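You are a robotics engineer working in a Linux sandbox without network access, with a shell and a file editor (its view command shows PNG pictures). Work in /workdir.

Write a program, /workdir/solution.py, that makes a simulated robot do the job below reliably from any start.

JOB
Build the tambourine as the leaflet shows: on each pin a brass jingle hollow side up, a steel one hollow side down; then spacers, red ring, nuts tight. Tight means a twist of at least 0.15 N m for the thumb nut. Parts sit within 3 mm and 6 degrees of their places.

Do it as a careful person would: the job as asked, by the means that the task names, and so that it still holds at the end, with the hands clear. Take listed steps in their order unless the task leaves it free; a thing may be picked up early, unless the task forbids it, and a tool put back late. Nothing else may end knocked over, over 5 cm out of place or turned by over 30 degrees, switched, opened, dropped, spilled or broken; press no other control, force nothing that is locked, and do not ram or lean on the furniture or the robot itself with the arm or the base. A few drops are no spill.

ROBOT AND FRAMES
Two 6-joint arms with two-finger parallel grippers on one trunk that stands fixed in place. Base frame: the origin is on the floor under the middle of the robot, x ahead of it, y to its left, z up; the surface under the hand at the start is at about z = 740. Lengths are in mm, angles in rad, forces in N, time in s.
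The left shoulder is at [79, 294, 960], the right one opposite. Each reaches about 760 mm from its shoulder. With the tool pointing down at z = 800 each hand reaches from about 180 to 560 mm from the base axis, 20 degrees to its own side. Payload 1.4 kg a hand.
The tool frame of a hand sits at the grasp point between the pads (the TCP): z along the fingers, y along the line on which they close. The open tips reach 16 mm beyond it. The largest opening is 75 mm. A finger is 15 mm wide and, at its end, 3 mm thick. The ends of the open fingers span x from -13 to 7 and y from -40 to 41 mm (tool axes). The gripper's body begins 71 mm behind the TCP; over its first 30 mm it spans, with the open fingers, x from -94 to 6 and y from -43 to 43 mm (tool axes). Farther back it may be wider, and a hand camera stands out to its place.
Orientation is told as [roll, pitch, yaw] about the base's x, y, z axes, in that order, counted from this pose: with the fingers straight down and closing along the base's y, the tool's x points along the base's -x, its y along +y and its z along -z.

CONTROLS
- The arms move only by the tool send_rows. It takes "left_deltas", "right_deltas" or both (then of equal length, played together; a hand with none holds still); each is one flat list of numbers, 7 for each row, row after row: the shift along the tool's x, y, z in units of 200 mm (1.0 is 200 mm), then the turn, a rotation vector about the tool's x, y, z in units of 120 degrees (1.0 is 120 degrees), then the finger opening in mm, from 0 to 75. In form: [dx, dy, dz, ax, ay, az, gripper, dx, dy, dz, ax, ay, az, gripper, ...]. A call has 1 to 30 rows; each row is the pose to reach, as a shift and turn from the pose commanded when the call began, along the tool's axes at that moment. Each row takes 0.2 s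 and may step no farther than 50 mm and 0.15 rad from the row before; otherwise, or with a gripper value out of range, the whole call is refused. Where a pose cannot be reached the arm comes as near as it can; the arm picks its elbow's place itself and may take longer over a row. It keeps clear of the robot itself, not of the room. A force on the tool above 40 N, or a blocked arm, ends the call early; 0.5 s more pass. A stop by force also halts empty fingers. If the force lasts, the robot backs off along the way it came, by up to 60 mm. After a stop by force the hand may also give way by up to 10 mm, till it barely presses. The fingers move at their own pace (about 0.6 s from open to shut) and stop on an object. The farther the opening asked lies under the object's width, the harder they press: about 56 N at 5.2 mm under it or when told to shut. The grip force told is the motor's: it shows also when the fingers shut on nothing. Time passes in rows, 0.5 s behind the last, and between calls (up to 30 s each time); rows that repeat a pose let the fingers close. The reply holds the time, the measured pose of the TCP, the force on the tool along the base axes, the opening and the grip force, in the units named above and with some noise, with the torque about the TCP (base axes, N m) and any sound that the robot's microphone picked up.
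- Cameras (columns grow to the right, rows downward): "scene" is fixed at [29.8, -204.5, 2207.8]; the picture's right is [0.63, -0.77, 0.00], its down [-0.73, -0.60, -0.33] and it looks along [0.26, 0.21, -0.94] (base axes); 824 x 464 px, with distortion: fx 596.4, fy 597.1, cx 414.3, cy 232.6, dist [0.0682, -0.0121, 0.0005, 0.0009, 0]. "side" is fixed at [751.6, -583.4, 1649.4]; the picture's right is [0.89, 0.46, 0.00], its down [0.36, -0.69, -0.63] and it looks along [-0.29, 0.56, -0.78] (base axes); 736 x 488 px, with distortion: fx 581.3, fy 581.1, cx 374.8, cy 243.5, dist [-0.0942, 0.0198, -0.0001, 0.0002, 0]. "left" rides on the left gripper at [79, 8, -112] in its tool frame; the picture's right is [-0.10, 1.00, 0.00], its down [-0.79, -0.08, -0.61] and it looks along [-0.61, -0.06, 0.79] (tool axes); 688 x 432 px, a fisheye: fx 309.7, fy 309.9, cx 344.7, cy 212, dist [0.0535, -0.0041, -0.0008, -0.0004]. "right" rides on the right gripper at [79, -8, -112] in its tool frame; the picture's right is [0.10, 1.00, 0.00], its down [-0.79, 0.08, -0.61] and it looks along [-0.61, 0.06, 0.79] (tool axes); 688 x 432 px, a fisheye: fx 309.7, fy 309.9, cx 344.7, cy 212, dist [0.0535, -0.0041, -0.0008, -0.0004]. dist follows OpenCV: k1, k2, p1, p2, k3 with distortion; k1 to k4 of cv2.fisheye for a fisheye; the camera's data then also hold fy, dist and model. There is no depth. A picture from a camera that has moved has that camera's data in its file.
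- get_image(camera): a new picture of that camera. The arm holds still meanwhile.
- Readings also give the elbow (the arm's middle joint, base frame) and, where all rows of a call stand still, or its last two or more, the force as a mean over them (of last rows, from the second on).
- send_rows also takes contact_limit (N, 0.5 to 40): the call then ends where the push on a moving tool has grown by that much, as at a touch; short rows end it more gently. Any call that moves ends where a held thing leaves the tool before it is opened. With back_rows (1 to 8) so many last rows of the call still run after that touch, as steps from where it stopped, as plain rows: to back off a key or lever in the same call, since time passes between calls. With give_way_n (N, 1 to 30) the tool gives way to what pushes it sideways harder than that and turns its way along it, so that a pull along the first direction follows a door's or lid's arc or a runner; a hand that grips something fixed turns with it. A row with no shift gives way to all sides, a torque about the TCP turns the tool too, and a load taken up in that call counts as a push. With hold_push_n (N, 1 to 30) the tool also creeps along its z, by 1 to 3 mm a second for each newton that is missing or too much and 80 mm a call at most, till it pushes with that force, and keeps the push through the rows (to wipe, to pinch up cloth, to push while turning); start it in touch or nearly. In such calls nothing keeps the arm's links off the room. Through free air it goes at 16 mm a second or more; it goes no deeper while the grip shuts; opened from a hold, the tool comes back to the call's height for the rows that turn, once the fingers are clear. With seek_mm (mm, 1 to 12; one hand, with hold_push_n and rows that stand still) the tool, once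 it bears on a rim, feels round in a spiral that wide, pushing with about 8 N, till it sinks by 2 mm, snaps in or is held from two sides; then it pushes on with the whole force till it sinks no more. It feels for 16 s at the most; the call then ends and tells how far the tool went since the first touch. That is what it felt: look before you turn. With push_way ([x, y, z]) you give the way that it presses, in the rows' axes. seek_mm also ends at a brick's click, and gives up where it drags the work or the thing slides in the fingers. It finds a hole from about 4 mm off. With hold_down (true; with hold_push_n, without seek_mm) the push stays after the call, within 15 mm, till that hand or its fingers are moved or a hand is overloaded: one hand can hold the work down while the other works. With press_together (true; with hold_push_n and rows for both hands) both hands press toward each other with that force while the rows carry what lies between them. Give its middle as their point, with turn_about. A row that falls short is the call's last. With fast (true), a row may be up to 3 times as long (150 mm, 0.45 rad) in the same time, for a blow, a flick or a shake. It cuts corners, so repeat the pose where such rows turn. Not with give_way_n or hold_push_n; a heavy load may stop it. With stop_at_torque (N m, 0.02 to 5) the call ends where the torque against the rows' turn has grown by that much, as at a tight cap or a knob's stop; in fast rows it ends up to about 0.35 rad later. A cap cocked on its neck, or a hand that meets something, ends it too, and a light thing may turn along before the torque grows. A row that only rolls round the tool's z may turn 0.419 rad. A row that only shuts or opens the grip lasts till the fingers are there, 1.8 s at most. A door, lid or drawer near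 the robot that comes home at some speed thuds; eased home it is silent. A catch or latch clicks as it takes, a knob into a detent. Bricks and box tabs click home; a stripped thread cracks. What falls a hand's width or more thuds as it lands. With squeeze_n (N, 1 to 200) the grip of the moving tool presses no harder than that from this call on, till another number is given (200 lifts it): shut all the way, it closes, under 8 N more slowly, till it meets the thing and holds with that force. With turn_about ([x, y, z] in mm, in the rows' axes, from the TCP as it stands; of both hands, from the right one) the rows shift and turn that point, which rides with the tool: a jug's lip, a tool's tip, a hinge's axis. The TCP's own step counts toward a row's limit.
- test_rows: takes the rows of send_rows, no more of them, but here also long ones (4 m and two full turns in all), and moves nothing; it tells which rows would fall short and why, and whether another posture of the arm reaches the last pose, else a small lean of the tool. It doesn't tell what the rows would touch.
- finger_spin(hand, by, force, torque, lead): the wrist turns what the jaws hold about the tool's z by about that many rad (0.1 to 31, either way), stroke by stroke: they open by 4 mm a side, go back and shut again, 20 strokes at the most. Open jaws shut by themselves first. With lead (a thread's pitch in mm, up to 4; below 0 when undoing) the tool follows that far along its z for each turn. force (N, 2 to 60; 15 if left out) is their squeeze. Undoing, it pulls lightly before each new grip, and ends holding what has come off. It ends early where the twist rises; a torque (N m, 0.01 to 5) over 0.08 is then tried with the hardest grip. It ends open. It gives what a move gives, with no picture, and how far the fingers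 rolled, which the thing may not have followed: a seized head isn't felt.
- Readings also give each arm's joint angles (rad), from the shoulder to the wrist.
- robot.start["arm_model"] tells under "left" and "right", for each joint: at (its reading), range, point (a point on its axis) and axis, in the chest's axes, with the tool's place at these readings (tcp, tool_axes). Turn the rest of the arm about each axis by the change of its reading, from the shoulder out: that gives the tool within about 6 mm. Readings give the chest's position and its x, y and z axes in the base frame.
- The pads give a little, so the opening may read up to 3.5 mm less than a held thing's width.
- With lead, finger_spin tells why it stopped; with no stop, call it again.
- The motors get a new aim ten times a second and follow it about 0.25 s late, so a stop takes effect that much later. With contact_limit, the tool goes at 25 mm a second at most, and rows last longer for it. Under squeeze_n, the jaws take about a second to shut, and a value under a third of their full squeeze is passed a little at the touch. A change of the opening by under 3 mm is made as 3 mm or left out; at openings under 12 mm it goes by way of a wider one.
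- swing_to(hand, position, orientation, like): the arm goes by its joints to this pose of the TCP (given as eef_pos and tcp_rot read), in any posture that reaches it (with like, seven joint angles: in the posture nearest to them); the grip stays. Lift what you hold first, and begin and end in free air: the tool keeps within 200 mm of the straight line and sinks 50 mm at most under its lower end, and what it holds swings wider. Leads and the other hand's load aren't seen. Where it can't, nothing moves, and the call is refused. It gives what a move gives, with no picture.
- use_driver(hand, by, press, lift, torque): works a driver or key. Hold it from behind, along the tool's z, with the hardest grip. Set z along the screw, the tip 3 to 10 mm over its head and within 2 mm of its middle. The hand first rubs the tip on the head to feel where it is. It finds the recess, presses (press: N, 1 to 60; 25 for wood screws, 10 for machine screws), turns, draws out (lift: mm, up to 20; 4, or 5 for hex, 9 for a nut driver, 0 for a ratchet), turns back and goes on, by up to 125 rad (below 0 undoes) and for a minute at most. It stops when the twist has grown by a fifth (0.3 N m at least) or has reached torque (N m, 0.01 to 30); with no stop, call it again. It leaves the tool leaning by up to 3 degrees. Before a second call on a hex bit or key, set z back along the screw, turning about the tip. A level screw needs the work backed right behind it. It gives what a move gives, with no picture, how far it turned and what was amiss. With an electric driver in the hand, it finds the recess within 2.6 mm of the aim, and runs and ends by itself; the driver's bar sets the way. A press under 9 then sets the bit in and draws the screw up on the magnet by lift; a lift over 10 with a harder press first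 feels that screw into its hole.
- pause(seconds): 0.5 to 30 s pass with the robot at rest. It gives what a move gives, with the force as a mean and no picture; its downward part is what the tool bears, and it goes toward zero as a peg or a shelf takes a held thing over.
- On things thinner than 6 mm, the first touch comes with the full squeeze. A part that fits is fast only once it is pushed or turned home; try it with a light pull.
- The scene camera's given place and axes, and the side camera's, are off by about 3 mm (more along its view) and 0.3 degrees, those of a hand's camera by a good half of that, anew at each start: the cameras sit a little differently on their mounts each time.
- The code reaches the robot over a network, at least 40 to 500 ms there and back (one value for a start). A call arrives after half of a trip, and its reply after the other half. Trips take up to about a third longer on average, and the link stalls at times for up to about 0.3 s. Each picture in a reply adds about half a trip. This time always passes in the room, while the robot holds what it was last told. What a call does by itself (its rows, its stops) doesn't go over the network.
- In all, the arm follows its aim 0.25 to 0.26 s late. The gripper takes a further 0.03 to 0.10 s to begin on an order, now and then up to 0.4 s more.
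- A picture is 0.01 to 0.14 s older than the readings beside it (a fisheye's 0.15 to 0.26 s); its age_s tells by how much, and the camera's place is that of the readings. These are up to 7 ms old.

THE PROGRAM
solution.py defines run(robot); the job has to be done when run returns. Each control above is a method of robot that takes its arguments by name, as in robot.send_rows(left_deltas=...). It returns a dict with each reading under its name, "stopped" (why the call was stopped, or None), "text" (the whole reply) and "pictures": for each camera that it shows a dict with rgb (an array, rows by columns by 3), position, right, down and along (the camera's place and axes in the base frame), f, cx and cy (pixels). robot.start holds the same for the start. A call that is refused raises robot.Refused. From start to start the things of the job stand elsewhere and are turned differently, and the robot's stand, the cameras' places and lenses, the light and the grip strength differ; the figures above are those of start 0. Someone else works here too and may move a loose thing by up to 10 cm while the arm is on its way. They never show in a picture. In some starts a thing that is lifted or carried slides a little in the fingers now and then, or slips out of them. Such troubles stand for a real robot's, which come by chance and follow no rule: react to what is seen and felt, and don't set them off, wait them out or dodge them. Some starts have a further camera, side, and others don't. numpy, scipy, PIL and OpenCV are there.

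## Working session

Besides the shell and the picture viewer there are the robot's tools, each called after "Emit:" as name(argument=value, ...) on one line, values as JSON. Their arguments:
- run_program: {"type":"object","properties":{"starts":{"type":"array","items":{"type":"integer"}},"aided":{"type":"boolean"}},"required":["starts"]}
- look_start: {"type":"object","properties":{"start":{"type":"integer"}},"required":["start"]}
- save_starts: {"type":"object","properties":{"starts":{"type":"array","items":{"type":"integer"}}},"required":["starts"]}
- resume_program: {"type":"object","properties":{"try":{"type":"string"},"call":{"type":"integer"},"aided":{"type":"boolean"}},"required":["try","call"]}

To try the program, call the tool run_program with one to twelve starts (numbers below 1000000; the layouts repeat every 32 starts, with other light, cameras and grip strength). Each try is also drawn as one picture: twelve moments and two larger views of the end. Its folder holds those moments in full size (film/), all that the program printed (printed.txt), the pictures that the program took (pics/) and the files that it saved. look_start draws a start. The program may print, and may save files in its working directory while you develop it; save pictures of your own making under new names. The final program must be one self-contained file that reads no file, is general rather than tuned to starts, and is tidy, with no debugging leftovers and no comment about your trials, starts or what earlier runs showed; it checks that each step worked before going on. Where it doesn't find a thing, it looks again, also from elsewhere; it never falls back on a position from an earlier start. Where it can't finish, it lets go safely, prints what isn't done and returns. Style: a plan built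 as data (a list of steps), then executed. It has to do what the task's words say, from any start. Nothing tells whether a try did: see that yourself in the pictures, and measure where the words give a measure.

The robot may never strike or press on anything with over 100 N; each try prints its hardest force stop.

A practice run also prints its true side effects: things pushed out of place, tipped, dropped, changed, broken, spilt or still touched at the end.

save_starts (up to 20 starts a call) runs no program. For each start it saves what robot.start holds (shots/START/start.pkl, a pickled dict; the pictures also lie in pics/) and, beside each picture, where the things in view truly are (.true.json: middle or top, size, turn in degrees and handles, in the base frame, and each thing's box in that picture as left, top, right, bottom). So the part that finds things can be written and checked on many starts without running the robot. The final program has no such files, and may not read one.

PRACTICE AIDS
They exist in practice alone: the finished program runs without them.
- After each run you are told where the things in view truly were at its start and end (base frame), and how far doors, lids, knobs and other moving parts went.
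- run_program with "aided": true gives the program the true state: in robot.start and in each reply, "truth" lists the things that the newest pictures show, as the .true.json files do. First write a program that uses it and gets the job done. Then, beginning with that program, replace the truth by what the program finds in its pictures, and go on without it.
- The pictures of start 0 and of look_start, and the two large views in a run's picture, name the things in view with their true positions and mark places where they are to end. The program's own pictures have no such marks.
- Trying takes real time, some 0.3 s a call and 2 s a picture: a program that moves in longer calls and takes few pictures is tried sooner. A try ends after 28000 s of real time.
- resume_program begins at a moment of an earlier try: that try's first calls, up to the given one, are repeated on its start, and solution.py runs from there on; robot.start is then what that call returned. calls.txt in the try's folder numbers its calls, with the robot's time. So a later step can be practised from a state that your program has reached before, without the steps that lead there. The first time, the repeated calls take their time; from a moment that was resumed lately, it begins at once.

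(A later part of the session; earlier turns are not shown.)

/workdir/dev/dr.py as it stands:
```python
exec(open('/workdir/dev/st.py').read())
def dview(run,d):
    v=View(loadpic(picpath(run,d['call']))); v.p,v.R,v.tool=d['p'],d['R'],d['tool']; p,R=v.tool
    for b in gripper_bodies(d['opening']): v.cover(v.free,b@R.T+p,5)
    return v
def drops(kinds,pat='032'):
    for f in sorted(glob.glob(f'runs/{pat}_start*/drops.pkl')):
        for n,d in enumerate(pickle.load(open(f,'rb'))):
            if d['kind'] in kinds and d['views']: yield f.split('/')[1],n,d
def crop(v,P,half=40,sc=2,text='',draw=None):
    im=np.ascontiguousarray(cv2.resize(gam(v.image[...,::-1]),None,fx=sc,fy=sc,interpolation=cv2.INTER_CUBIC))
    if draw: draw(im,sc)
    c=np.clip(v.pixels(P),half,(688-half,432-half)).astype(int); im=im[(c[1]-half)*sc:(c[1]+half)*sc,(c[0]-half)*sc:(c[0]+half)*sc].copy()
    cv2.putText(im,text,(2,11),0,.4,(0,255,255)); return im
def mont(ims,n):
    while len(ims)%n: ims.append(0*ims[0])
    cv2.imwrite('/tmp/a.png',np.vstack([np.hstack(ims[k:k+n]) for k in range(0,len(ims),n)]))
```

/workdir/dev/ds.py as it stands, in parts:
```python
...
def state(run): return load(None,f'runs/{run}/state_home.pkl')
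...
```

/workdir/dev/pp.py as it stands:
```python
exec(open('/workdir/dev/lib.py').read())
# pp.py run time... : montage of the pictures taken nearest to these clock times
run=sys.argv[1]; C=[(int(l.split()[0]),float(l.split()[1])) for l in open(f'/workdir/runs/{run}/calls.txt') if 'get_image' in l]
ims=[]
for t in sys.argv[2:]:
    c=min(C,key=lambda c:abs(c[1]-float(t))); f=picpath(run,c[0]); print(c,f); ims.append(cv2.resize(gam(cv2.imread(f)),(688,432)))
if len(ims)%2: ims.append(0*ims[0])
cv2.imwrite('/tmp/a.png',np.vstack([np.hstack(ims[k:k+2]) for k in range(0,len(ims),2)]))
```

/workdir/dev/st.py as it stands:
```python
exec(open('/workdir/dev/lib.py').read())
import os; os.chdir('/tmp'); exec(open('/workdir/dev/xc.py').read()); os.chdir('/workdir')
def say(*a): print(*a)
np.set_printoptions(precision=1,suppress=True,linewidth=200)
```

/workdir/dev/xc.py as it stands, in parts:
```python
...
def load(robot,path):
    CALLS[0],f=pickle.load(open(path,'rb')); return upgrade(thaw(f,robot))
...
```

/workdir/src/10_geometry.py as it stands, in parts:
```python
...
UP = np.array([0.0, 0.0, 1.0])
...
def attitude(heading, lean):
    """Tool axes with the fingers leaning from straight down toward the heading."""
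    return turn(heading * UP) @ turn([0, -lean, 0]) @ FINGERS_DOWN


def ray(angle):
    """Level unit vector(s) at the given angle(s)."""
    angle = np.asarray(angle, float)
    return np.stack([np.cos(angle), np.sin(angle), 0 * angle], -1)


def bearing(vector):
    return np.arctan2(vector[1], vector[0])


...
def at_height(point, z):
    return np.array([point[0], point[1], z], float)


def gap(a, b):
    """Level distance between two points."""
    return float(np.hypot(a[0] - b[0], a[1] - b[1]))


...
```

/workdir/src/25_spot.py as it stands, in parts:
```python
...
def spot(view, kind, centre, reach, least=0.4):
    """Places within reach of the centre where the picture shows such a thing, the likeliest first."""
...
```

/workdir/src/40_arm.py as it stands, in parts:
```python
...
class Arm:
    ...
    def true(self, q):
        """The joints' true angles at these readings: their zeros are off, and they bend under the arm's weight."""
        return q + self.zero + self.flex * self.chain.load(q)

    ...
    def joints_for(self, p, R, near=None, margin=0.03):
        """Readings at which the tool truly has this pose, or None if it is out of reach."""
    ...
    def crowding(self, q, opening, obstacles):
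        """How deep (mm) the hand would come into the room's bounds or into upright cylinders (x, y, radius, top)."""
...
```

View /tmp/a.png

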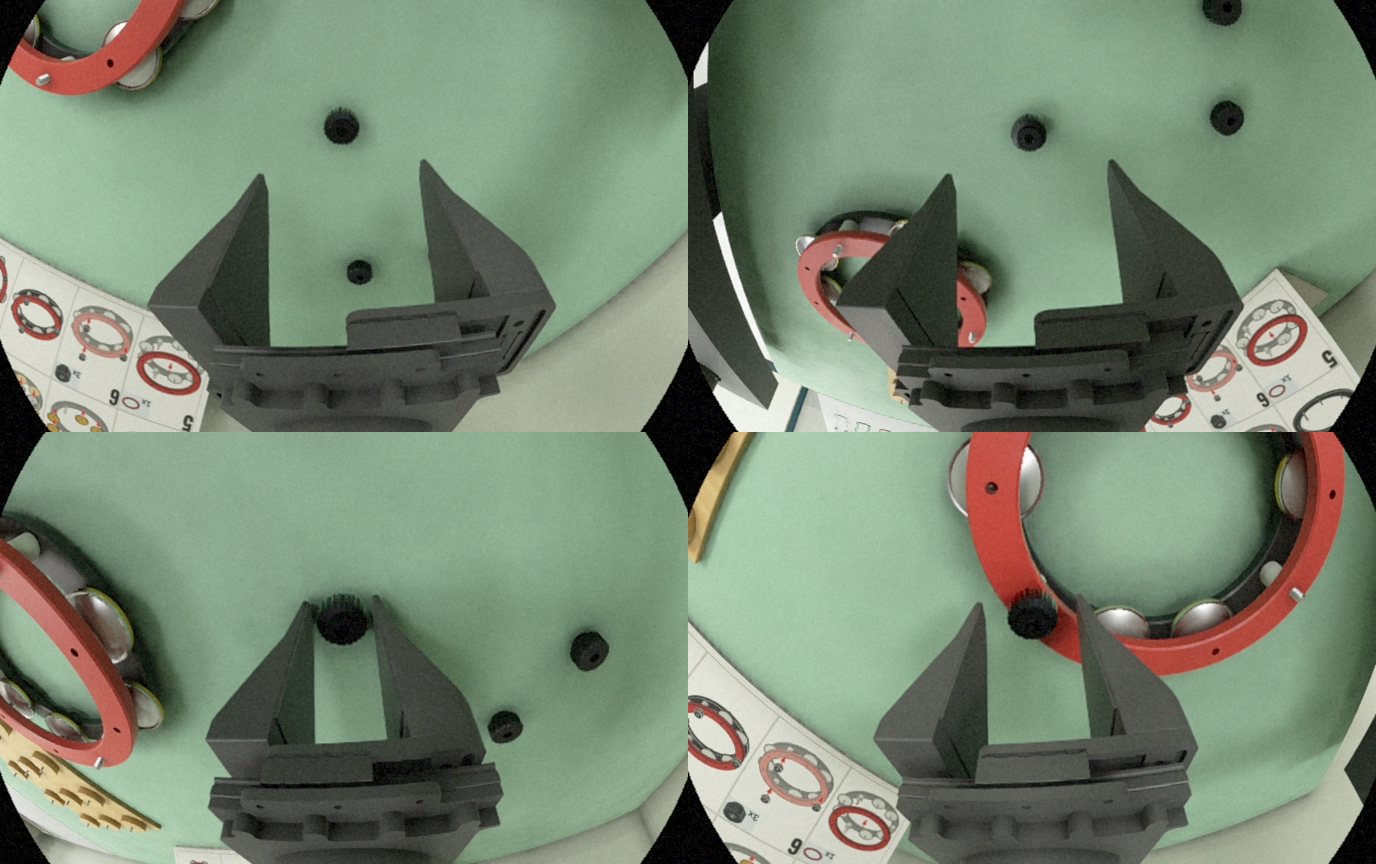

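```bash
cd /workdir; cat dev/y1.py | head -60; cat dev/i1.py dev/i2.py dev/i3.py; ls runs/032_*/drops.pkl; python - <<'E'
import cv2,numpy as np
ims=[]
for n,c in ((588,(341,127)),(592,(340,133)),(592,(538,118)),(597,(343,185)),(597,(590,220)),(768,(343,183))):
    im=cv2.imread(f'/workdir/runs/039_start7/pics/{n}_left.png'); x,y=c
    ims.append(cv2.resize((255*(np.clip(im[y-35:y+35,x-35:x+35]/110.,0,1))**.7).astype(np.uint8),None,fx=3,fy=3,interpolation=cv2.INTER_CUBIC))
cv2.imwrite('/tmp/a.png',np.hstack(ims))
E
```

```text
class Dropping(Counting):
    at=None
    def send_rows(s,**k):
        CALLS[0]+=1
        if s.at is not None:
            key=[n for n in k if n.endswith('_deltas')][0]; D=np.reshape(k[key],(-1,7)); n=max(1,int(s.at*(len(D)-8))); D=D[:n+3].copy(); D[n:,6]=s.op; k[key]=D.ravel().tolist(); s.at=None
            r=s.r.send_rows(**k); r=dict(r); r['stopped']='the held thing left the tool'; return r
        return s.r.send_rows(**k)
def peeks(J,arm,place):
    facing=bearing(place-arm.shoulder); out=[]
    for turned in (0.8,-0.8,0):
        for lean,t in itertools.product(LEANS,(turned,turned*.6,turned*.3)):
            R=attitude(facing+t,lean); p=at_height(place,TABLE+62)-R@PAD; q=arm.at_ease(p,R,.1,8)
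            if q is not None and arm.crowding(q,75,[])<5: out.append((p,R)); break
    return out
def run(robot):
    rng=np.random.default_rng(int(abs(robot.start['left_eef_pos'][0]*10+robot.start['right_eef_pos'][1]*77)))
    robot=Dropping(robot); J=Job(robot)
    for step in PLAN[:4]:
        if not perform(J,step): return
    save(J,'home'); D=[]
    for kind in ['brass jingle','steel jingle']*3+['spacer','nut']*2:
        try:
            index=int(rng.choice(PINS if 'jingle' in kind else STUDS))
            if kind=='nut': arm=J.left; J.fetch(arm,kind,J.find(arm,kind))
            else: arm=J.take_for(kind,index)
            robot.at=rng.uniform(); robot.op=2*PARTS[kind].radius+12
            try: J.hover(arm,index)
            except Trouble as e: say('T',e)
            at=arm.pose()[0]; robot.at=None; J.stand_back()
            known={k:list(v) for k,v in J.loose.items()}
            J.overview()
            new=[p for p in J.loose[kind] if all(gap(p,o)>18 for o in known[kind]+[d['place'] for d in D if d['kind']==kind])]
            place=min(new,key=lambda p:gap(p,at)) if new else at_height(at,TABLE)
            r=robot.get_image(camera='scene'); T=[t for t in r['truth'] if t['name']==kind and not('jingle' in kind and t['tilt']==0 and abs(t['centre'][2]-761)<2)]
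            T=[t for t in T if all(d['t'] is None or gap(t['centre'],d['t']['centre'])>8 for d in D)]
            t=min(T,key=lambda t:gap(t['centre'],at)) if T and 'jingle' in kind else None
            say('DROP',kind,at,place,bool(new),t and (t['centre'],t['tilt'],t['foot_top_z']))
            if t: place=at_height(t['centre'],TABLE)
            arm=min((J.left,J.right),key=lambda a:gap(a.shoulder,place)); vs=[]
            for p,R in peeks(J,arm,place):
                arm.approach(p,R,grip=75); v=arm.look(); vs.append(dict(call=CALLS[0],p=v.p,R=v.R,tool=v.tool,opening=75,truth=v.truth))
            D.append(dict(kind=kind,at=at,place=place,t=t,views=vs,found=bool(new),ring=plain(J.ring),scene=r['truth'])); pickle.dump(D,open('drops.pkl','wb'))
            J.loose=known
        except (Trouble,robot.Refused) as e:
            say('TROUBLE',e); robot.at=None
            try: J.stand_back()
            except Trouble: pass
    save(J,'end')
exec(open('/workdir/dev/dr.py').read())
import time
for run,n,d in drops(['brass jingle','steel jingle']):
    t=d['t']
    if t is None: continue
    V=[dview(run,x) for x in d['views']]; others=[o['centre'] for o in d['scene'] if o['name']==d['kind'] and gap(o['centre'],t['centre'])>3]
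    t0=time.time(); pose=fallen_jingle(V,d['kind'],d['place']+[24,-13,0],others)
    if pose is None: print(run[9:],n,'NONE'); continue
    tilt=np.degrees(np.arccos(pose.R[2,2])); e=pose.t-t['centre']; e[2]-=(1.5 if 'br' in d['kind'] else -1.5)*np.sign(90-t['tilt'])
    print(run[9:],n,d['kind'][:5],'%.2f'%pose.share,np.round(e).astype(int),'%.0f/%d'%(tilt,t['tilt']),'%.1fs'%(time.time()-t0),'from hand %d'%gap(d['at'],t['centre']),'BAD' if abs(tilt-t['tilt'])>6 or abs(e[2])>5 else '')
__name__='x'; exec(open('/workdir/dev/i1.py').read())
want=[a.split(':') for a in sys.argv[1:]]; ims=[]
for run,n,d in drops(list(PARTS)):
    if [run[9:],str(n)] not in want: continue
    V=[dview(run,x) for x in d['views']]; r=how_it_lies(V,d['kind'],d['place']+[4,-3,0])
    for k,v in enumerate(V):
        def draw(im,sc):
            if r: f=r[1][k]; dot(im,v,f.place(part_outline(d['kind'])((v.p-f.t)@f.R)[0][::3]),sc,r=1)
        ims.append(crop(v,np.array(d['t']['centre']) if d['t'] else d['place'],55,2,f"{run[9:]}:{n}",draw))
mont(ims,6)
exec(open('/workdir/dev/dr.py').read())
def strays(view, kind, known):
    height, colour, (_, radius) = LOOKS[kind][:3]
    layer, free, points = plan_view(view, view.colours[colour], np.array([500,50.]), TABLE + 0.7*height, 680, 2.0)
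    for place, size in known: free[norm(points[..., :2] - place[:2], axis=2) < size] = 0
    r = radii(2*radius+6, 2.0)
    def share(inner, outer):
        kernel = ((r >= inner) & (r <= outer)).astype(np.float32); kernel /= kernel.sum()
        return cv2.filter2D(layer*free, -1, kernel) / np.maximum(cv2.filter2D(free, -1, kernel), 0.6)
    score = share(0, radius) - 1.5*share(radius+9, radius+19)
    score *= (points[..., 0] > WORKTOP[0]) & (points[..., 0] < 740) & (np.abs(points[..., 1]) < WORKTOP[2])
    out=[]
    while score.max()>.12 and len(out)<8:
        b=points[np.unravel_index(score.argmax(), score.shape)]; out.append((score.max(),b)); score[norm(points-b,axis=2)<40]=0
    return out
for run,n,d in drops(['brass jingle','steel jingle']):
    t=d['t']
    if t is None: continue
    calls=[int(l.split()[0]) for l in open(f'runs/{run}/calls.txt') if 'get_image' in l and int(l.split()[0])<d['views'][0]['call']]
    v=View(loadpic(picpath(run,calls[-1])))
    known=[(np.array(o['centre']),24) for o in d['scene'] if o['name']==d['kind'] and gap(o['centre'],t['centre'])>3]
    S=strays(v,d['kind'],known); k=[i for i,s in enumerate(S) if gap(s[1],t['centre'])<25]
    k=k[0] if k else None
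    if not d['found'] or k!=0: print(run[9:],n,d['kind'][:5],int(d['found']),k,k is not None and '%.2f'%S[k][0],[('%.2f'%s[0],int(gap(s[1],d['at']))) for i,s in enumerate(S[:4]) if i!=k])
runs/032_start10/drops.pkl
runs/032_start13/drops.pkl
runs/032_start14/drops.pkl
runs/032_start19/drops.pkl
runs/032_start2/drops.pkl
runs/032_start3/drops.pkl
runs/032_start5/drops.pkl
runs/032_start7/drops.pkl
runs/032_start9/drops.pkl
```

View /tmp/a.png

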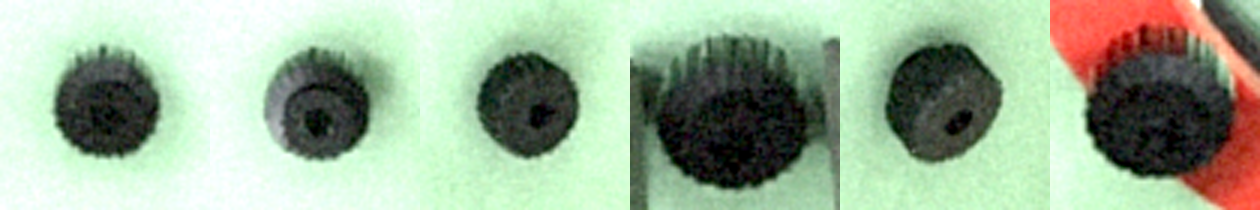

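```bash
cd /workdir; sed -n 676,790p runs/039_start7/log.txt | grep -v "approach\|nudge\|  ring \|TRUTH\|held\|dip" | cut -c1-150 | tail -32; cat dev/dr.py; python - <<'E'
exec(open('/workdir/dev/dr.py').read())
ims=[]
for run,n,d in drops(['spacer','nut']):
    V=[dview(run,x) for x in d['views']]
    if not V: continue
    for v in V[:2]:
        s=spot(v,d['kind'],d['place'],60.,.1); c=s[0][0] if s else d['place']
        ims.append(crop(v,c+8*UP,24,3,f"{run[9:]}:{n}"))
print(len(ims)); mont(ims,10)
E
```

```text
1183    contact [-1.3  0.5  0. ] 0.79 27 [ 0.2 -0.3  0. ] depth -0.8
1191    contact [ 1.1 -2.2  0.3] 0.79 27 [ 0.1 -0.1 -0. ] depth -0.8
1198    contact [-0.1  0.8 -0.6] 0.79 27 [ 0. -0. -0.] depth -0.5
1208    contact [-1.  -2.2 -0.3] 0.82 28 [ 0.1 -0.1  0. ] depth -1.0
1215    contact [-0.2 -0.7  0.4] 0.79 26 [-0.  -0.1  0. ] depth -1.3
1221    contact [-4.8  0.6 -6.4] 0.76 26 [-0.2  0.1  0. ] depth -0.9
1228 ADRIFT left stopped in row 18 (left hand): the torque grew by the amount asked; the commanded pose is now the measured one "ow: [37.7, -281.0, 12
1228    stroke 22 6 0.0 [0.5 1.4 1.4] [ 2.  8. -2.] True
1238    nut 0.29 27 [-0.2  0.  51.6] [-0.  -0.2 15.2] [344.9  26.9 739.2] yaw 8.4
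1238    nut 0.78 72 [-0.8 -0.9 44.9] [ 1.1 -0.  21.9] [344.9  26.9 739.2] yaw 8.4
1242    nut 0.86 79 [-0.5  0.2 43.4] [-0.4  0.2 15.1] [344.2  26.6 739.2] yaw 8.3
1253    stroke 28 10 0.0 [1.4 0.1 8.3] [4. 0. 9.] False
1263    nut 0.73 67 [-0.6  0.3 44. ] [ 1.9  0.9 13.6] [343.9  26.2 739.6] yaw 8.2
1274    stroke 28 10 0.0 [ 1.5 -0.8  9.6] [-3.  5.  8.] False
1283    nut 0.85 78 [-0.2  0.  43.2] [-0.4 -1.1 12.7] [343.8  26.5 739.2] yaw 8.2
1295    stroke 28 10 0.0 [ 1.3 -0.5  9.2] [-8. 10.  9.] False
1305    nut 0.84 77 [-0.1 -0.  43.5] [-0.9  0.8 13.6] [343.8  27.2 739.3] yaw 8.3
1317    stroke 28 10 0.0 [ 1.5 -0.2  8.7] [ 3. -4.  9.] False
1326    nut 0.74 68 [-0.7  0.3 44.1] [ 0.9 -0.6 12.4] [344.1  25.8 739.2] yaw 8.1
1338    stroke 28 10 0.0 [3.3 0.  6.3] [-2.  6.  6.] False
1348    nut 0.77 71 [-0.7  0.2 42.9] [-1.5  0.6 13.7] [344.5  26.9 739.4] yaw 8.4
1359    stroke 28 10 0.0 [ 1.4 -1.1  8.9] [ 6. 11.  9.] False
1369    nut 0.79 73 [-0.1 -0.  43.8] [ 0.7 -2.4 11.3] [344.7  26.5 739.3] yaw 8.2
1380    stroke 28 10 0.0 [ 1.6 -0.4  9.1] [ 4. -1.  8.] False
1389    nut 0.65 60 [-0.6  0.2 43.8] [ 0.9  1.1 12.5] [344.3  26.4 739.3] yaw 8.2
1401    stroke 28 10 0.0 [1.4 1.  9.3] [5. 2. 8.] False
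1411    nut 0.65 60 [-0.5  0.3 43.4] [ 0.3  0.6 14.2] [343.7  26.8 739.5] yaw 8.3
1421    stroke 28 10 0.0 [ 2.5 -0.1  7.5] [ 6. 12. 11.] False
1431    nut 0.78 72 [-0.5  0.2 42.9] [-1.3 -0.8 13.6] [344.7  27.  739.5] yaw 8.4
1443    stroke 28 10 0.0 [2.3 0.  9.7] [9. 8. 8.] False
1453    nut 0.66 61 [-0.7  0.3 43.6] [ 1.6 -0.5 10.9] [344.1  26.4 739.5] yaw 8.2
1464    stroke 28 10 0.0 [2.3 0.2 9. ] [7. 8. 8.] False
exec(open('/workdir/dev/st.py').read())
def dview(run,d):
    v=View(loadpic(picpath(run,d['call']))); v.p,v.R,v.tool=d['p'],d['R'],d['tool']; p,R=v.tool
    for b in gripper_bodies(d['opening']): v.cover(v.free,b@R.T+p,5)
    return v
def drops(kinds,pat='032'):
    for f in sorted(glob.glob(f'runs/{pat}_start*/drops.pkl')):
        for n,d in enumerate(pickle.load(open(f,'rb'))):
            if d['kind'] in kinds and d['views']: yield f.split('/')[1],n,d
def crop(v,P,half=40,sc=2,text='',draw=None):
    im=np.ascontiguousarray(cv2.resize(gam(v.image[...,::-1]),None,fx=sc,fy=sc,interpolation=cv2.INTER_CUBIC))
    if draw: draw(im,sc)
    c=np.clip(v.pixels(P),half,(688-half,432-half)).astype(int); im=im[(c[1]-half)*sc:(c[1]+half)*sc,(c[0]-half)*sc:(c[0]+half)*sc].copy()
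    cv2.putText(im,text,(2,11),0,.4,(0,255,255)); return im
def mont(ims,n):
    while len(ims)%n: ims.append(0*ims[0])
    cv2.imwrite('/tmp/a.png',np.vstack([np.hstack(ims[k:k+n]) for k in range(0,len(ims),n)]))
64
```

View /tmp/a.png

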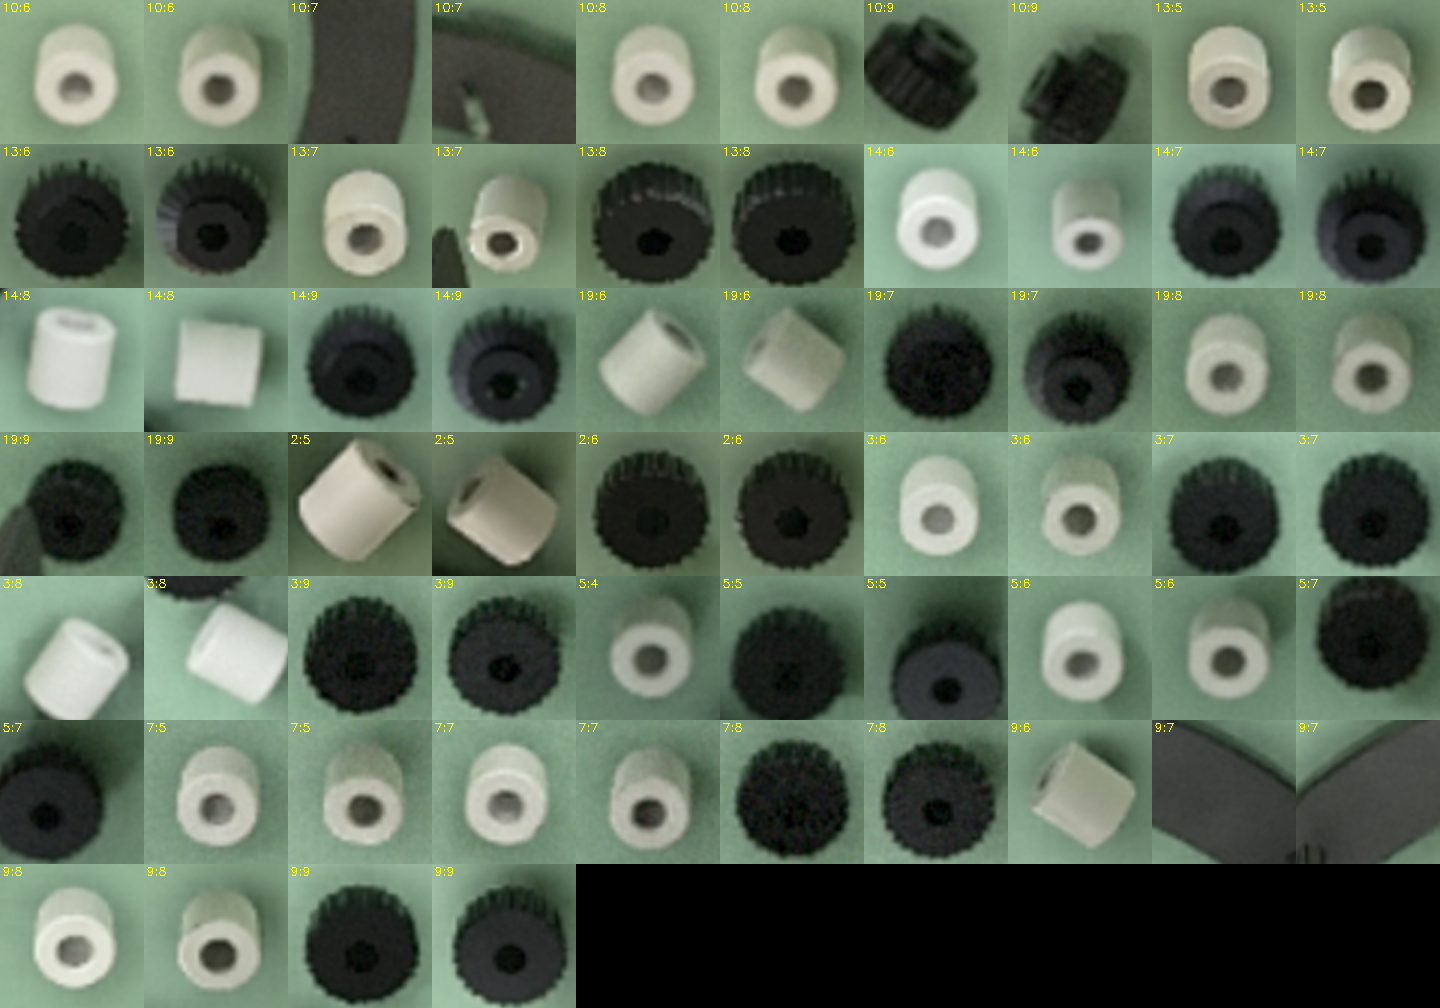

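```bash
cd /workdir; cat dev/st.py; python - <<'E'
exec(open('/workdir/dev/st.py').read())
J=state('039_start102',17) if 'state' in dir() else None
print([n for n in dir() if n in('state','load','thaw')])
E
```

```text
exec(open('/workdir/dev/lib.py').read())
import os; os.chdir('/tmp'); exec(open('/workdir/dev/xc.py').read()); os.chdir('/workdir')
def say(*a): print(*a)
np.set_printoptions(precision=1,suppress=True,linewidth=200)
['load', 'thaw']
```

```bash
cd /workdir; cat > /tmp/r.py <<'E'
exec(open('/workdir/dev/st.py').read())
J=load(None,'runs/039_start102/state_17.pkl'); arm=J.left
print(arm.chain.range.T, arm.shoulder, arm.zero*1000, arm.offset)
for place in ([728,60],[730,586]):
  place=np.array([*place,740.]); f=bearing(place-arm.shoulder); print(place,gap(place,arm.shoulder))
  for lean in (.6,.7,.8,.87,.93,1.0,1.1):
    out=[]
    for hz in (4,10):
      R=attitude(f,lean); best=None
      for rad in range(600,760,2):
        tip=at_height(arm.shoulder+rad*ray(f),740+hz+4); p=tip-R@np.array([0,0,12.])
        q=arm.joints_for(p,R,margin=.02)
        if q is not None: best=rad,q,p
      rad,q,p=best
      out.append((rad,np.round(q,2).tolist(),round((p+R@[93,0,-103])[2]-740),round((p+R@[7,0,16])[2]-740),round(arm.crowding(q,36,[]))))
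    print(lean,out)
E
python /tmp/r.py; python - <<'E'
import json,glob
for s in (6,26,102,21):
    for f in glob.glob(f'/workdir/shots/{s}/**/*scene*.true.json',recursive=True):
        T=json.load(open(f)); T=T['things'] if isinstance(T,dict) and 'things' in T else T
        print(s,[(t['name'],t['centre'][:2]) for t in T if t['name'] in('spacer','thumb nut','nut','top ring','pin ring')])
E
```

```text
[[-2.6 -1.5  0.  -1.5  0.  -2.1]
 [ 3.   2.1  3.1  1.5  3.1  2.1]] [ 59.9 299.9 919.1] [  0.8 -12.4  -3.3   6.5  18.7 -16.9] [ 0.5 -7.6 -2.9]
[728.  60. 740.] 709.865916916709
0.6 [(644, [0.33, 1.48, 0.35, 0.71, 1.55, 0.01], 50, 1, 0), (644, [0.33, 1.48, 0.33, 0.73, 1.55, 0.01], 56, 7, 0)]
0.7 [(668, [0.33, 1.55, 0.24, 0.64, 1.54, 0.01], 36, 0, 0), (668, [0.33, 1.54, 0.24, 0.65, 1.54, 0.01], 42, 6, 0)]
0.8 [(690, [0.33, 1.58, 0.24, 0.51, 1.54, 0.01], 21, 0, 0), (690, [0.33, 1.57, 0.24, 0.53, 1.54, 0.01], 27, 6, 0)]
0.87 [(704, [0.33, 1.6, 0.24, 0.42, 1.54, 0.01], 11, 0, 1), (704, [0.33, 1.59, 0.24, 0.43, 1.54, 0.01], 17, 6, 1)]
0.93 [(714, [0.33, 1.57, 0.34, 0.29, 1.54, 0.01], 2, 0, 6), (714, [0.33, 1.55, 0.36, 0.3, 1.54, 0.01], 8, 6, 3)]
1.0 [(726, [0.33, 1.6, 0.33, 0.2, 1.54, 0.01], -8, 0, 25), (726, [0.33, 1.58, 0.36, 0.2, 1.54, 0.01], -2, 6, 12)]
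1.1 [(740, [0.33, 1.62, 0.37, 0.04, 1.54, 0.01], -23, 0, 56), (742, [0.33, 1.67, 0.24, 0.12, 1.54, 0.01], -17, 6, 44)]
[730. 586. 740.] 728.6200793280406
0.6 [(640, [-0.42, 1.53, 0.24, 0.77, 1.55, 0.01], 50, 1, 0), (638, [-0.42, 1.46, 0.36, 0.72, 1.55, 0.01], 56, 7, 0)]
0.7 [(662, [-0.42, 1.51, 0.32, 0.6, 1.54, 0.01], 36, 0, 0), (662, [-0.42, 1.51, 0.3, 0.62, 1.54, 0.01], 42, 6, 0)]
0.8 [(684, [-0.42, 1.57, 0.26, 0.5, 1.54, 0.01], 21, 0, 0), (684, [-0.42, 1.56, 0.26, 0.52, 1.54, 0.01], 27, 6, 0)]
0.87 [(698, [-0.42, 1.59, 0.25, 0.42, 1.54, 0.01], 11, 0, 0), (698, [-0.42, 1.57, 0.28, 0.41, 1.54, 0.01], 17, 6, 0)]
0.93 [(708, [-0.42, 1.56, 0.37, 0.28, 1.54, 0.01], 2, 0, 3), (710, [-0.42, 1.61, 0.24, 0.35, 1.54, 0.01], 8, 6, 0)]
1.0 [(720, [-0.42, 1.59, 0.36, 0.19, 1.54, 0.01], -8, 0, 21), (722, [-0.42, 1.64, 0.24, 0.26, 1.54, 0.01], -2, 6, 9)]
1.1 [(736, [-0.42, 1.69, 0.24, 0.11, 1.54, 0.01], -23, 0, 53), (736, [-0.42, 1.64, 0.3, 0.09, 1.54, 0.01], -17, 6, 40)]
6 [('pin ring', [512.0, 142.0]), ('top ring', [576.0, 472.0]), ('spacer', [728.0, 64.0]), ('spacer', [375.0, 238.0])]
26 [('pin ring', [555.0, 143.0]), ('top ring', [637.0, 404.0]), ('spacer', [404.0, 472.0]), ('spacer', [714.0, 203.0])]
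21 [('pin ring', [591.0, -17.0]), ('top ring', [695.0, 356.0]), ('spacer', [604.0, 112.0]), ('spacer', [415.0, 111.0])]
```

```bash
cd /workdir; a=$(grep -n "STEP put a spacer on stud 6" runs/039_start15/log.txt | head -1 | cut -d: -f1); sed -n "$a,\$p" runs/039_start15/log.txt | grep -v "approach\|nudge\|  ring " | cut -c1-175 | head -75; grep -n "TROUBLE\|GAVE" runs/039_start15/log.txt | cut -c1-150
```

```text
875 STEP put a spacer on stud 6 0 call 431
884    lying 0.95 75 [ 1.1 -5.4 -1.6]
884    lying 0.95 75 [ 1.3 -0.1 -1.6]
884   fetch left spacer [625. 167.] lean 0.48 0.95 75 [ 0.1 -5.  -0.8] [-1.2 -7.2 -0.8]
888    lying 0.9 71 [ 1.5 -0.4 -1.3]
888   around [-0.8  0.   0. ]
892   touch 0.8 [-4.   1.3  3.5]
892    lying 0.74 35 [ 1.2  0.1 -2.1]
895   closed 14.8 [-0.1  0.3 11.8]
903     held 1.36 22 [-0.  -1.4 11.9] [-3.2  0.5]
903     TRUTH spacer [-5.8  2.1  4.8] 58
903    hover [ 49.   22.3 110.2] [-3.1 -4.4 20.2]
909 ADRIFT left None "_opening: 55.9\nright_grip_force: 0.1\nright_joint angles: [-0.6, -0.084, 0.0, 1.981, 1.33, 1.552, -0.07]\nright_elbow: [58.0, -298.9, 1223.0]\nleft join
909    dip 9 [-0.1 -0.6  3.2] [-1.2  1.8  2.3]
909    contact [-0.1 -0.6  3.2] 0.74 17 [ 0.3 -0.1  0.1] depth 1.1
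911     held 1.23 19 [-0.  -1.7 11.9] [-3.6 -0.3]
911     TRUTH spacer [-6.6  1.1  4.9] 59
915 ADRIFT left None "_opening: 55.9\nright_grip_force: 0.1\nright_joint angles: [-0.6, -0.084, 0.0, 1.981, 1.33, 1.552, -0.07]\nright_elbow: [58.0, -298.9, 1223.0]\nleft join
915    dip 9 [ 0.4 -1.   2.4] [-0.3  0.   0.7]
915    contact [ 0.4 -1.   2.4] 0.65 15 [0.2 0.1 0. ] depth 4.0
917     held 1.08 15 [-0.1 -1.7 11.8] [-3.1  0.1]
917     TRUTH spacer [-5.8  1.8  4.4] 59
927 ADRIFT left None "_opening: 55.9\nright_grip_force: 0.0\nright_joint angles: [-0.6, -0.084, 0.0, 1.981, 1.33, 1.552, -0.07]\nright_elbow: [58.0, -298.9, 1223.0]\nleft join
927    dip 9 [-0.5  0.1 -0.5] [-0.8  0.9 -0.3]
927    contact [-0.5  0.1 -0.5] 0.73 16 [ 0.  -0.2 -0.1] depth 6.1
929     held 1.1 16 [-0.1 -1.6 11.8] [-2.9  1.3]
929     TRUTH spacer [-6.5  1.6  5. ] 57
939 ADRIFT left None "_opening: 55.9\nright_grip_force: 0.1\nright_joint angles: [-0.6, -0.084, 0.0, 1.981, 1.33, 1.552, -0.07]\nright_elbow: [58.0, -298.9, 1223.0]\nleft join
939    dip 9 [ 0.4 -0.4  0.8] [ 0.2 -0.2  1.7]
939    contact [ 0.4 -0.4  0.8] 0.74 17 [0.2 0.  0. ] depth 5.6
942     held 1.18 18 [-0.1 -1.6 11.8] [-3.8  0.9]
942     TRUTH spacer [-6.6  1.7  5.3] 58
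951 ADRIFT left None "_opening: 55.9\nright_grip_force: 0.1\nright_joint angles: [-0.6, -0.084, 0.0, 1.981, 1.33, 1.552, -0.07]\nright_elbow: [58.0, -298.9, 1223.0]\nleft join
951    dip 9 [ 0.6  0.  -0. ] [-1.1  1.1  0. ]
951    contact [ 0.6  0.  -0. ] 0.57 13 [ 0.1  0.  -0. ] depth 6.4
954     held 0.92 12 [-0.2 -1.3 11.8] [-0.2  1.6]
954     TRUTH spacer [-5.9  2.1  4. ] 58
963 ADRIFT left None "opening: 55.9\nright_grip_force: 0.0\nright_joint angles: [-0.6, -0.084, 0.0, 1.981, 1.33, 1.552, -0.068]\nright_elbow: [58.0, -298.9, 1223.0]\nleft join
963    dip 9 [ 0.6 -0.5 -1.4] [0.1 1.4 0.1]
963    contact [ 0.6 -0.5 -1.4] 0.65 15 [ 0.2 -0.1 -0. ] depth 6.3
966     held 1.01 14 [-0.1 -1.3 11.8] [-2.8  1.6]
966     TRUTH spacer [-6.1  1.   5.1] 58
971 ADRIFT left None "opening: 55.9\nright_grip_force: 0.1\nright_joint angles: [-0.6, -0.084, 0.0, 1.981, 1.33, 1.552, -0.068]\nright_elbow: [58.0, -298.9, 1223.0]\nleft join
971    dip 9 [1.5 1.4 2.1] [-0.3  1.9  0.6]
971    contact [1.5 1.4 2.1] 0.83 20 [ 0.3 -0.3 -0.2] depth 5.0
973     held 1.18 18 [ 0.  -1.5 11.9] [-2.2  1.3]
973     TRUTH spacer [-6.2  1.8  4.7] 58
983 ADRIFT left None "opening: 55.9\nright_grip_force: 0.0\nright_joint angles: [-0.6, -0.084, 0.0, 1.981, 1.33, 1.552, -0.068]\nright_elbow: [58.0, -298.9, 1223.0]\nleft join
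983    dip 9 [ 0.2 -0.4 -2.5] [-0.8  1.4  0.2]
984 ADRIFT left None "opening: 55.9\nright_grip_force: 0.1\nright_joint angles: [-0.6, -0.084, 0.0, 1.981, 1.33, 1.552, -0.068]\nright_elbow: [58.0, -298.9, 1223.0]\nleft join
984    dip 13 [ 0.2 -0.4 -2.6] [-0.5  1.4  0.5]
984    contact [ 0.2 -0.4 -2.6] 0.96 23 [0.1 0.1 0.2] depth 6.9
986     held 1.4 23 [-0.1 -1.5 11.8] [-4.5  2.4]
986     TRUTH spacer [-6.2  1.9  4.6] 57
996 ADRIFT left None "ening: 55.9\nright_grip_force: 0.2\nright_joint angles: [-0.602, -0.084, 0.0, 1.981, 1.33, 1.552, -0.068]\nright_elbow: [58.0, -298.9, 1223.0]\nleft join
996    dip 9 [-1.2  0.2 -1.3] [-0.6  2.2  0.5]
996    contact [-1.2  0.2 -1.3] 1.0 23 [ 0.   0.1 -0. ] depth 4.6
998     held 1.36 22 [-0.1 -1.6 11.8] [-4.1  2.2]
998     TRUTH spacer [-6.1  1.2  4.9] 57
1008 ADRIFT left None "ning: 55.9\nright_grip_force: 0.0\nright_joint angles: [-0.602, -0.084, 0.0, 1.981, 1.332, 1.553, -0.068]\nright_elbow: [58.0, -298.9, 1223.0]\nleft joi
1008    dip 9 [-2.9 -0.3 -0.6] [-1.6  0.6  0.9]
1008    contact [-2.9 -0.3 -0.6] 0.83 19 [ 0.1 -0.   0. ] depth 3.4
1010     held 1.23 19 [-0.1 -1.6 11.8] [-3.   2.3]
1010     TRUTH spacer [-5.9  2.   4.7] 57
1020 ADRIFT left None "ning: 55.9\nright_grip_force: 0.1\nright_joint angles: [-0.602, -0.084, 0.0, 1.981, 1.332, 1.553, -0.068]\nright_elbow: [58.0, -298.9, 1223.0]\nleft joi
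1020    dip 9 [-0.9 -0.5  0.1] [-0.9  1.   1.1]
1020    contact [-0.9 -0.5  0.1] 0.78 18 [-0.1  0.1  0.1] depth 2.9
1022     held 1.18 18 [-0.1 -1.5 11.8] [-3.2  1.6]
1022     TRUTH spacer [-6.4  1.1  4.3] 58
1022 TROUBLE the spacer does not go onto post 6
1022 STEP put a spacer on stud 6 1 call 524
1029     held 1.13 16 [-0.  -1.4 11.9] [-2.5 -1.3]
1029     TRUTH spacer [-5.4  0.5  2.3] 62
1029    hover [ 35.2 -35.  -98.3] [ 6.9 -5.8 16.9]
1033 ADRIFT left None "ening: 55.9\nright_grip_force: 0.1\nright_joint angles: [-0.602, -0.086, 0.0, 1.981, 1.332, 1.553, -0.068]\nright_elbow: [58.0, -298.9, 1223.0]\nleft jo
593:1022 TROUBLE the spacer does not go onto post 6
699:1134 TROUBLE the spacer does not go onto post 6
882:1467 TROUBLE the nut does not go onto post 0
887:1474 TROUBLE the tambourine is not where it was
890:1481 TROUBLE the left hand is held up on its way to [460. 112. 763.]
893:1488 TROUBLE the left hand is held up on its way to [459. 119. 763.]
896:1496 TROUBLE the left hand is held up on its way to [455. 117. 763.]
899:1507 TROUBLE the left hand is held up on its way to [456. 124. 763.]
902:1519 TROUBLE the left hand is held up on its way to [452. 120. 763.]
905:1526 TROUBLE the left hand is held up on its way to [455. 116. 763.]
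907:1540 GAVE UP 21
```

```bash
cd /workdir; grep -h "seated spacer" runs/039_*/log.txt | cut -c1-80 | awk '{printf "%s %s %s%s %s %s | ", $5,$6,$7,$8,$9,$10; if(NR%4==0) print ""}'; echo; grep -h "seated brass" runs/039_*/log.txt | awk '{print $6}' | sort | head -12 | tr '\n' ' '; echo; grep -H "capped" runs/039_*/log.txt | cut -c9-100; cat dev/k1.py
```

```text
0.98 62 [0.30.4 1.1] brass | 0.92 73 [-0.10.2 0.8] brass | 0.95 75 [-1.3-0.5 2.2] brass | 0.94 74 [0.10.7 1. ] | 
0.96 76 [-0.20.5 1.2] brass | 0.99 78 [-0.8-0.7 1.9] brass | 0.92 73 [0.5 -0.1 1.5] | 0.99 78 [-0.50.3 1.1] brass | 
0.9 71 [-0.6-0.6 1.4] brass | 0.19 15 [3.5 -4.4 0.5] | 0.14 11 [-3.11.7 -0.7] brass | 0.37 29 [4.8 -2.1 0.3] | 
0.87 69 [1.41.6 2.1] brass | 0.32 25 [-2.44.3 -0.8] brass | 0.14 11 [-0.62.1 -0.3] brass | 0.25 20 [-2.10.9 0.1] brass | 
0.29 23 [-3.3.6 -0.8] brass | 0.13 10 [-1.72.1 -0.6] brass | 0.2 16 [-1.31.3 -0.1] brass | 0.37 29 [0.7 7.4 -0. | 
0.18 14 [-1.32.3 -0.8] brass | 0.19 15 [-2.5-0.1 0.2] brass | 0.2 16 [-4.2-1.4 -0.8] brass | 0.19 15 [4.61.3 0.3] brass | 
0.24 19 [-1.51.1 -0.1] brass | 0.24 19 [-1.73.9 -0.1] brass | 0.24 19 [0.6 4.6 -0.5] | 0.24 19 [-3.2-0.2 -0.3] brass | 
0.25 20 [-3.13.4 -0.6] brass | 0.15 12 [-0.33.5 -0.1] brass | 0.22 17 [-1.31.2 -0.1] brass | 0.25 20 [-2.54.8 -0.4] brass | 
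0.2 16 [1.2 4.7 -0.5] | 0.19 15 [-3.-0.3 0.4] brass | 0.24 19 [-2.33.8 -0.5] brass | 0.18 14 [2.5 3.3 -0.1] | 
0.15 12 [-1.1.4 -0.4] brass | 0.89 70 [0.5 -0.2 0.7] | 0.95 75 [0.3 -0.5 0.2] | 0.97 77 [-0.30.2 0.9] brass | 
0.95 75 [0.60.2 2. ] | 0.56 44 [-5.8-0.4 0.8] brass | 0.95 75 [-1.30.7 1.4] brass | 0.92 73 [0.50.3 0.6] brass | 
0.99 78 [-0.3-0. 0.6] brass | 0.89 70 [0.1 -0.2 1. | 0.96 76 [0.40.6 1.6] brass | 0.97 77 [-0.0.7 1.4] brass | 
0.92 73 [-1.-0.5 2.2] brass | 0.95 75 [0.10.5 0.9] brass | 0.92 73 [0.40.1 1. ] | 0.94 74 [-0.60.1 1.4] brass | 
0.95 75 [0.50.8 1.2] brass | 0.99 78 [0.20.1 0.6] brass | 0.96 76 [-1.2-0.2 2.1] brass | 0.96 76 [0.5 -0.2 0.9] | 
0.97 77 [0.61. 1.5] brass | 0.91 72 [-1.1-0.1 1.6] brass | 0.94 74 [1.0.7 1.4] brass | 0.97 77 [-0.10.1 1.1] brass | 
0.9 71 [-0.4-0.7 1.2] brass | 
0.0 0.04 0.05 0.06 0.06 0.07 0.08 0.59 0.66 0.77 0.8 0.82 
_start0/log.txt:1032    capped 0.96 362 5 [0.6 0.6 0.3] [-0.1  0.1  0.1] {'name': 'top ring'
_start1/log.txt:912    capped 0.95 309 4 [ 0.4 -0.3  0.9] [ 0.1  0.2 -0. ] {'name': 'top rin
_start10/log.txt:941    capped 0.96 331 3 [-0.7 -0.8  0.4] [-0.1  0.1 -0.6] {'name': 'top ri
_start11/log.txt:892    capped 0.93 355 5 [1.1 0.1 0.3] [-0.2  0.   0.1] {'name': 'top ring'
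_start15/log.txt:1321    capped 0.94 350 4 [ 1.  -0.3 -1.4] [-2.3 -1.4  0.1] {'name': 'top r
_start15/log.txt:1339    capped 0.91 340 5 [ 0.2  0.3 -1.3] [-2.2 -1.5  0.1] {'name': 'top r
_start17/log.txt:1089    capped 0.98 390 4 [-1.4  2.2  3.7] [3.2 2.6 0.1] {'name': 'top ring
_start17/log.txt:1104    capped 0.96 385 5 [ 1.6 -1.4  0.1] [-0.1  0.  -0.4] {'name': 'top r
_start2/log.txt:990    capped 0.95 315 4 [-0.1  0.9  1. ] [-0.2  0.2 -0.2] {'name': 'top rin
_start21/log.txt:958    capped 0.95 301 6 [0.9 0.5 1.3] [-0.1  0.  -0.2] {'name': 'top ring'
_start3/log.txt:1018    capped 0.93 362 6 [0.5 1.4 0.3] [ 0.1  0.  -0.3] {'name': 'top ring'
_start7/log.txt:965    capped 0.92 334 6 [-0.2  1.5  0.1] [-0.2  0.1 -0. ] {'name': 'top rin
_start9/log.txt:1108    capped 0.96 375 5 [0.7 0.8 0.4] [-0.1  0.1  0.1] {'name': 'top ring'
exec(open('/workdir/dev/lib.py').read())
import re
class R_: pass
def arms(s):
    r=R_(); r.start=pickle.load(open(f'/workdir/shots/{s}/start.pkl','rb')); global CLOCK; CLOCK=[0]; return {k:Arm(r,k) for k in('left','right')}
A=arms(0); out=[]
for d in sorted(glob.glob('/workdir/runs/03[89]_*')):
    run=d.split('/')[-1]; L=[l for l in open(d+'/log.txt') if 'ADRIFT' in l and ' None ' in l[:30]]
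    C=[(int(l.split()[0]),float(l.split()[1])) for l in open(d+'/calls.txt') if 'get_image' in l]
    last=None
    for l in L:
        t=float(l.split()[0]); side=l.split()[2]; c=min(C,key=lambda c:abs(c[1]-t-.5))
        if abs(c[1]-t-.5)>1.2: continue
        f=picpath(run,c[0])
        if side not in f: continue
        j=json.load(open(f.replace('.png','.json'))); a=A[side]; Rc=Rotation.from_matrix(np.array([j[k] for k in('right','down','along')]).T).as_matrix()
        R=Rc@a.told_mount[1].T; p=np.array(j['position'])-R@a.told_mount[0]
        q,m=a.chain.solve(p,R,a.facing(bearing(p-a.shoulder)))
        pp,RR,J,_=a.chain.frames(q)
        if last is not None and norm(p-last)<15: continue
        last=p
        print(run,t,side,'p',p.round(),'hd %.2f lean %.2f'%(bearing(-R[:,0]),lean_of(R)),'j3',J[3].round(),'j4',J[4].round(),'j5',J[5].round(),'cam',np.round(j['position']),'crowd %.1f'%a.crowding(q-a.zero-a.flex*a.chain.load(q),45,[]),'meet' in l,re.findall(r'short by [\d.]+',l))
```

```bash
cd /workdir; sed -n '800,890p' runs/039_start15/log.txt | grep -v "nudge\|TRUTH\|dip " | cut -c1-140 | tail -48; sed -n 500,520p runs/039_start15/log.txt | grep ring; python dev/pp.py 039_start15 1365 1440 1467 1474
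```

```text
1356    lying 0.87 45 [-0.6  0.9 -2.5]
1359   closed 22.3 [ 4.8 -0.9  7.6]
1369   approach left [ 2.1 -0.  -4.9  6.5  3.3 -1.4] [-0.4 -0.3  1. ]
1369     held 1.0 36 [ 4.6 -1.7  7.5] [-3.3  0.8]
1369     ring 0.8 164 5 [ 2.6  1.5 -5.9] [-0.2 -0.2  0.4]
1369    hover [63.6 15.2 61.9] [ 4.1 -6.9 29. ]
1374    contact [-0.  -1.8  5.1] 1.0 36 [ 0.2  0.2 -0.5] depth 0.0
1376     held 1.4 36 [ 4.6 -1.6  7.5] [-0.5  0.5]
1376     ring 0.73 134 4 [ 0.4  1.3 -6.6] [-0.3 -0.1  0.7]
1380    contact [-0.1 -0.6  2.2] 0.97 35 [ 0.3  0.2 -0.5] depth 4.6
1382     held 1.26 32 [ 4.7 -1.4  7.6] [-1.7  1.5]
1382     ring 0.76 144 3 [-0.2 -0.4 -6.4] [-0.3 -0.1  0. ]
1393    contact [-2.2  0.1 -2.8] 0.95 35 [ 0.3  0.2 -0.5] depth 6.6
1395     held 1.37 36 [ 4.7 -1.5  7.6] [-1.6  3.3]
1395     ring 0.73 142 4 [-0.1 -0.1 -6.3] [-0.2 -0.1 -0.1]
1402    contact [ 2.  -1.1  2.6] 0.97 35 [ 0.3  0.2 -0.4] depth 4.1
1404     held 1.24 31 [ 4.9 -1.4  7.7] [-1.3  2.2]
1404     ring 0.79 145 4 [ 0.1 -0.  -6.3] [-0.3 -0.1 -0.1]
1408    contact [-1.9  1.9  0.3] 0.95 35 [ 0.4  0.1 -0.1] depth 6.4
1411     held 1.35 35 [ 4.8 -1.5  7.6] [-2.   4.5]
1411     ring 0.78 149 3 [-0.1 -0.5 -6. ] [-0.2 -0.1  0.4]
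1415    contact [ 0.8 -1.3  0.2] 0.97 36 [ 0.2  0.2 -0.2] depth 6.6
1418     held 1.29 33 [ 4.8 -1.5  7.6] [-1.8  4.6]
1418     ring 0.76 143 4 [-0.3  0.5 -6.4] [-0.3 -0.1 -0.3]
1422    contact [ 0.3  2.1 -0.1] 1.0 37 [ 0.3  0.  -0. ] depth 6.8
1425     held 1.24 31 [ 4.8 -1.6  7.7] [-2.2  4.3]
1425     ring 0.77 144 4 [-0.  -0.6 -6. ] [-0.2 -0.1 -0.2]
1429    contact [-2.  -1.5 -0.3] 0.97 36 [ 0.1  0.2 -0.1] depth 6.7
1432     held 1.26 32 [ 4.7 -1.5  7.6] [-2.6  6. ]
1432     ring 0.72 146 5 [-0.2  0.5 -6.6] [-0.3 -0.2 -0.2]
1440    contact [-1.3  0.3 -2.6] 1.0 37 [ 0.1  0.1 -0.1] depth 6.5
1442     held 1.37 36 [ 4.8 -1.6  7.7] [-0.4  5.5]
1442     ring 0.78 147 3 [ 0.3 -0.5 -5.7] [-0.2 -0.1  0.3]
1452    contact [-2.9  0.4 -1.2] 1.0 37 [ 0.1  0.  -0. ] depth 4.1
1454     held 1.37 36 [ 4.9 -1.5  7.7] [-0.3  5.6]
1454     ring 0.78 148 2 [-0.   0.1 -5.7] [-0.2 -0.1  0.3]
1464    contact [-1.9  0.1 -0.4] 1.0 37 [ 0.2 -0.  -0.1] depth 3.1
1467     held 1.37 36 [ 4.8 -1.5  7.7] [-0.5  5.2]
1467     ring 0.77 140 3 [ 0.9  0.7 -5.9] [-0.2 -0.1 -0.2]
1467 TROUBLE the nut does not go onto post 0
1467 STEP screw a nut tight on stud 0 1 call 779
1474   approach left [ -4.8   8.2   2.7 -10.4   8.3   2.5] [ 2.8  2.5 -4.5]
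1474     held 1.35 36 [ 5.  -1.6  7.8] [-2.7 -0.8]
1474     ring 0.3 92 1 [19.1  2.8  5.8] [ 0.  -0.  -4.2]
1474 TROUBLE the tambourine is not where it was
1474 STEP screw a nut tight on stud 0 2 call 782
1481   approach left [  2.1 -63.  -36.8 103.9 -15.7   5.1] [-3.2 -2.6 36.6]
1481 TROUBLE the left hand is held up on its way to [460. 112. 763.]
917     ring 0.74 45 1 [-0.7 -0.6  2.5] [-0.1  0.   0.9]
929     ring 0.67 41 4 [0.5 0.2 1.8] [-0.  0.  0.]
(712, 1368.9) /workdir/runs/039_start15/pics/771_left.png
(761, 1439.7) /workdir/runs/039_start15/pics/821_left.png
(779, 1467.2) /workdir/runs/039_start15/pics/839_left.png
(782, 1474.6) /workdir/runs/039_start15/pics/842_left.png
```

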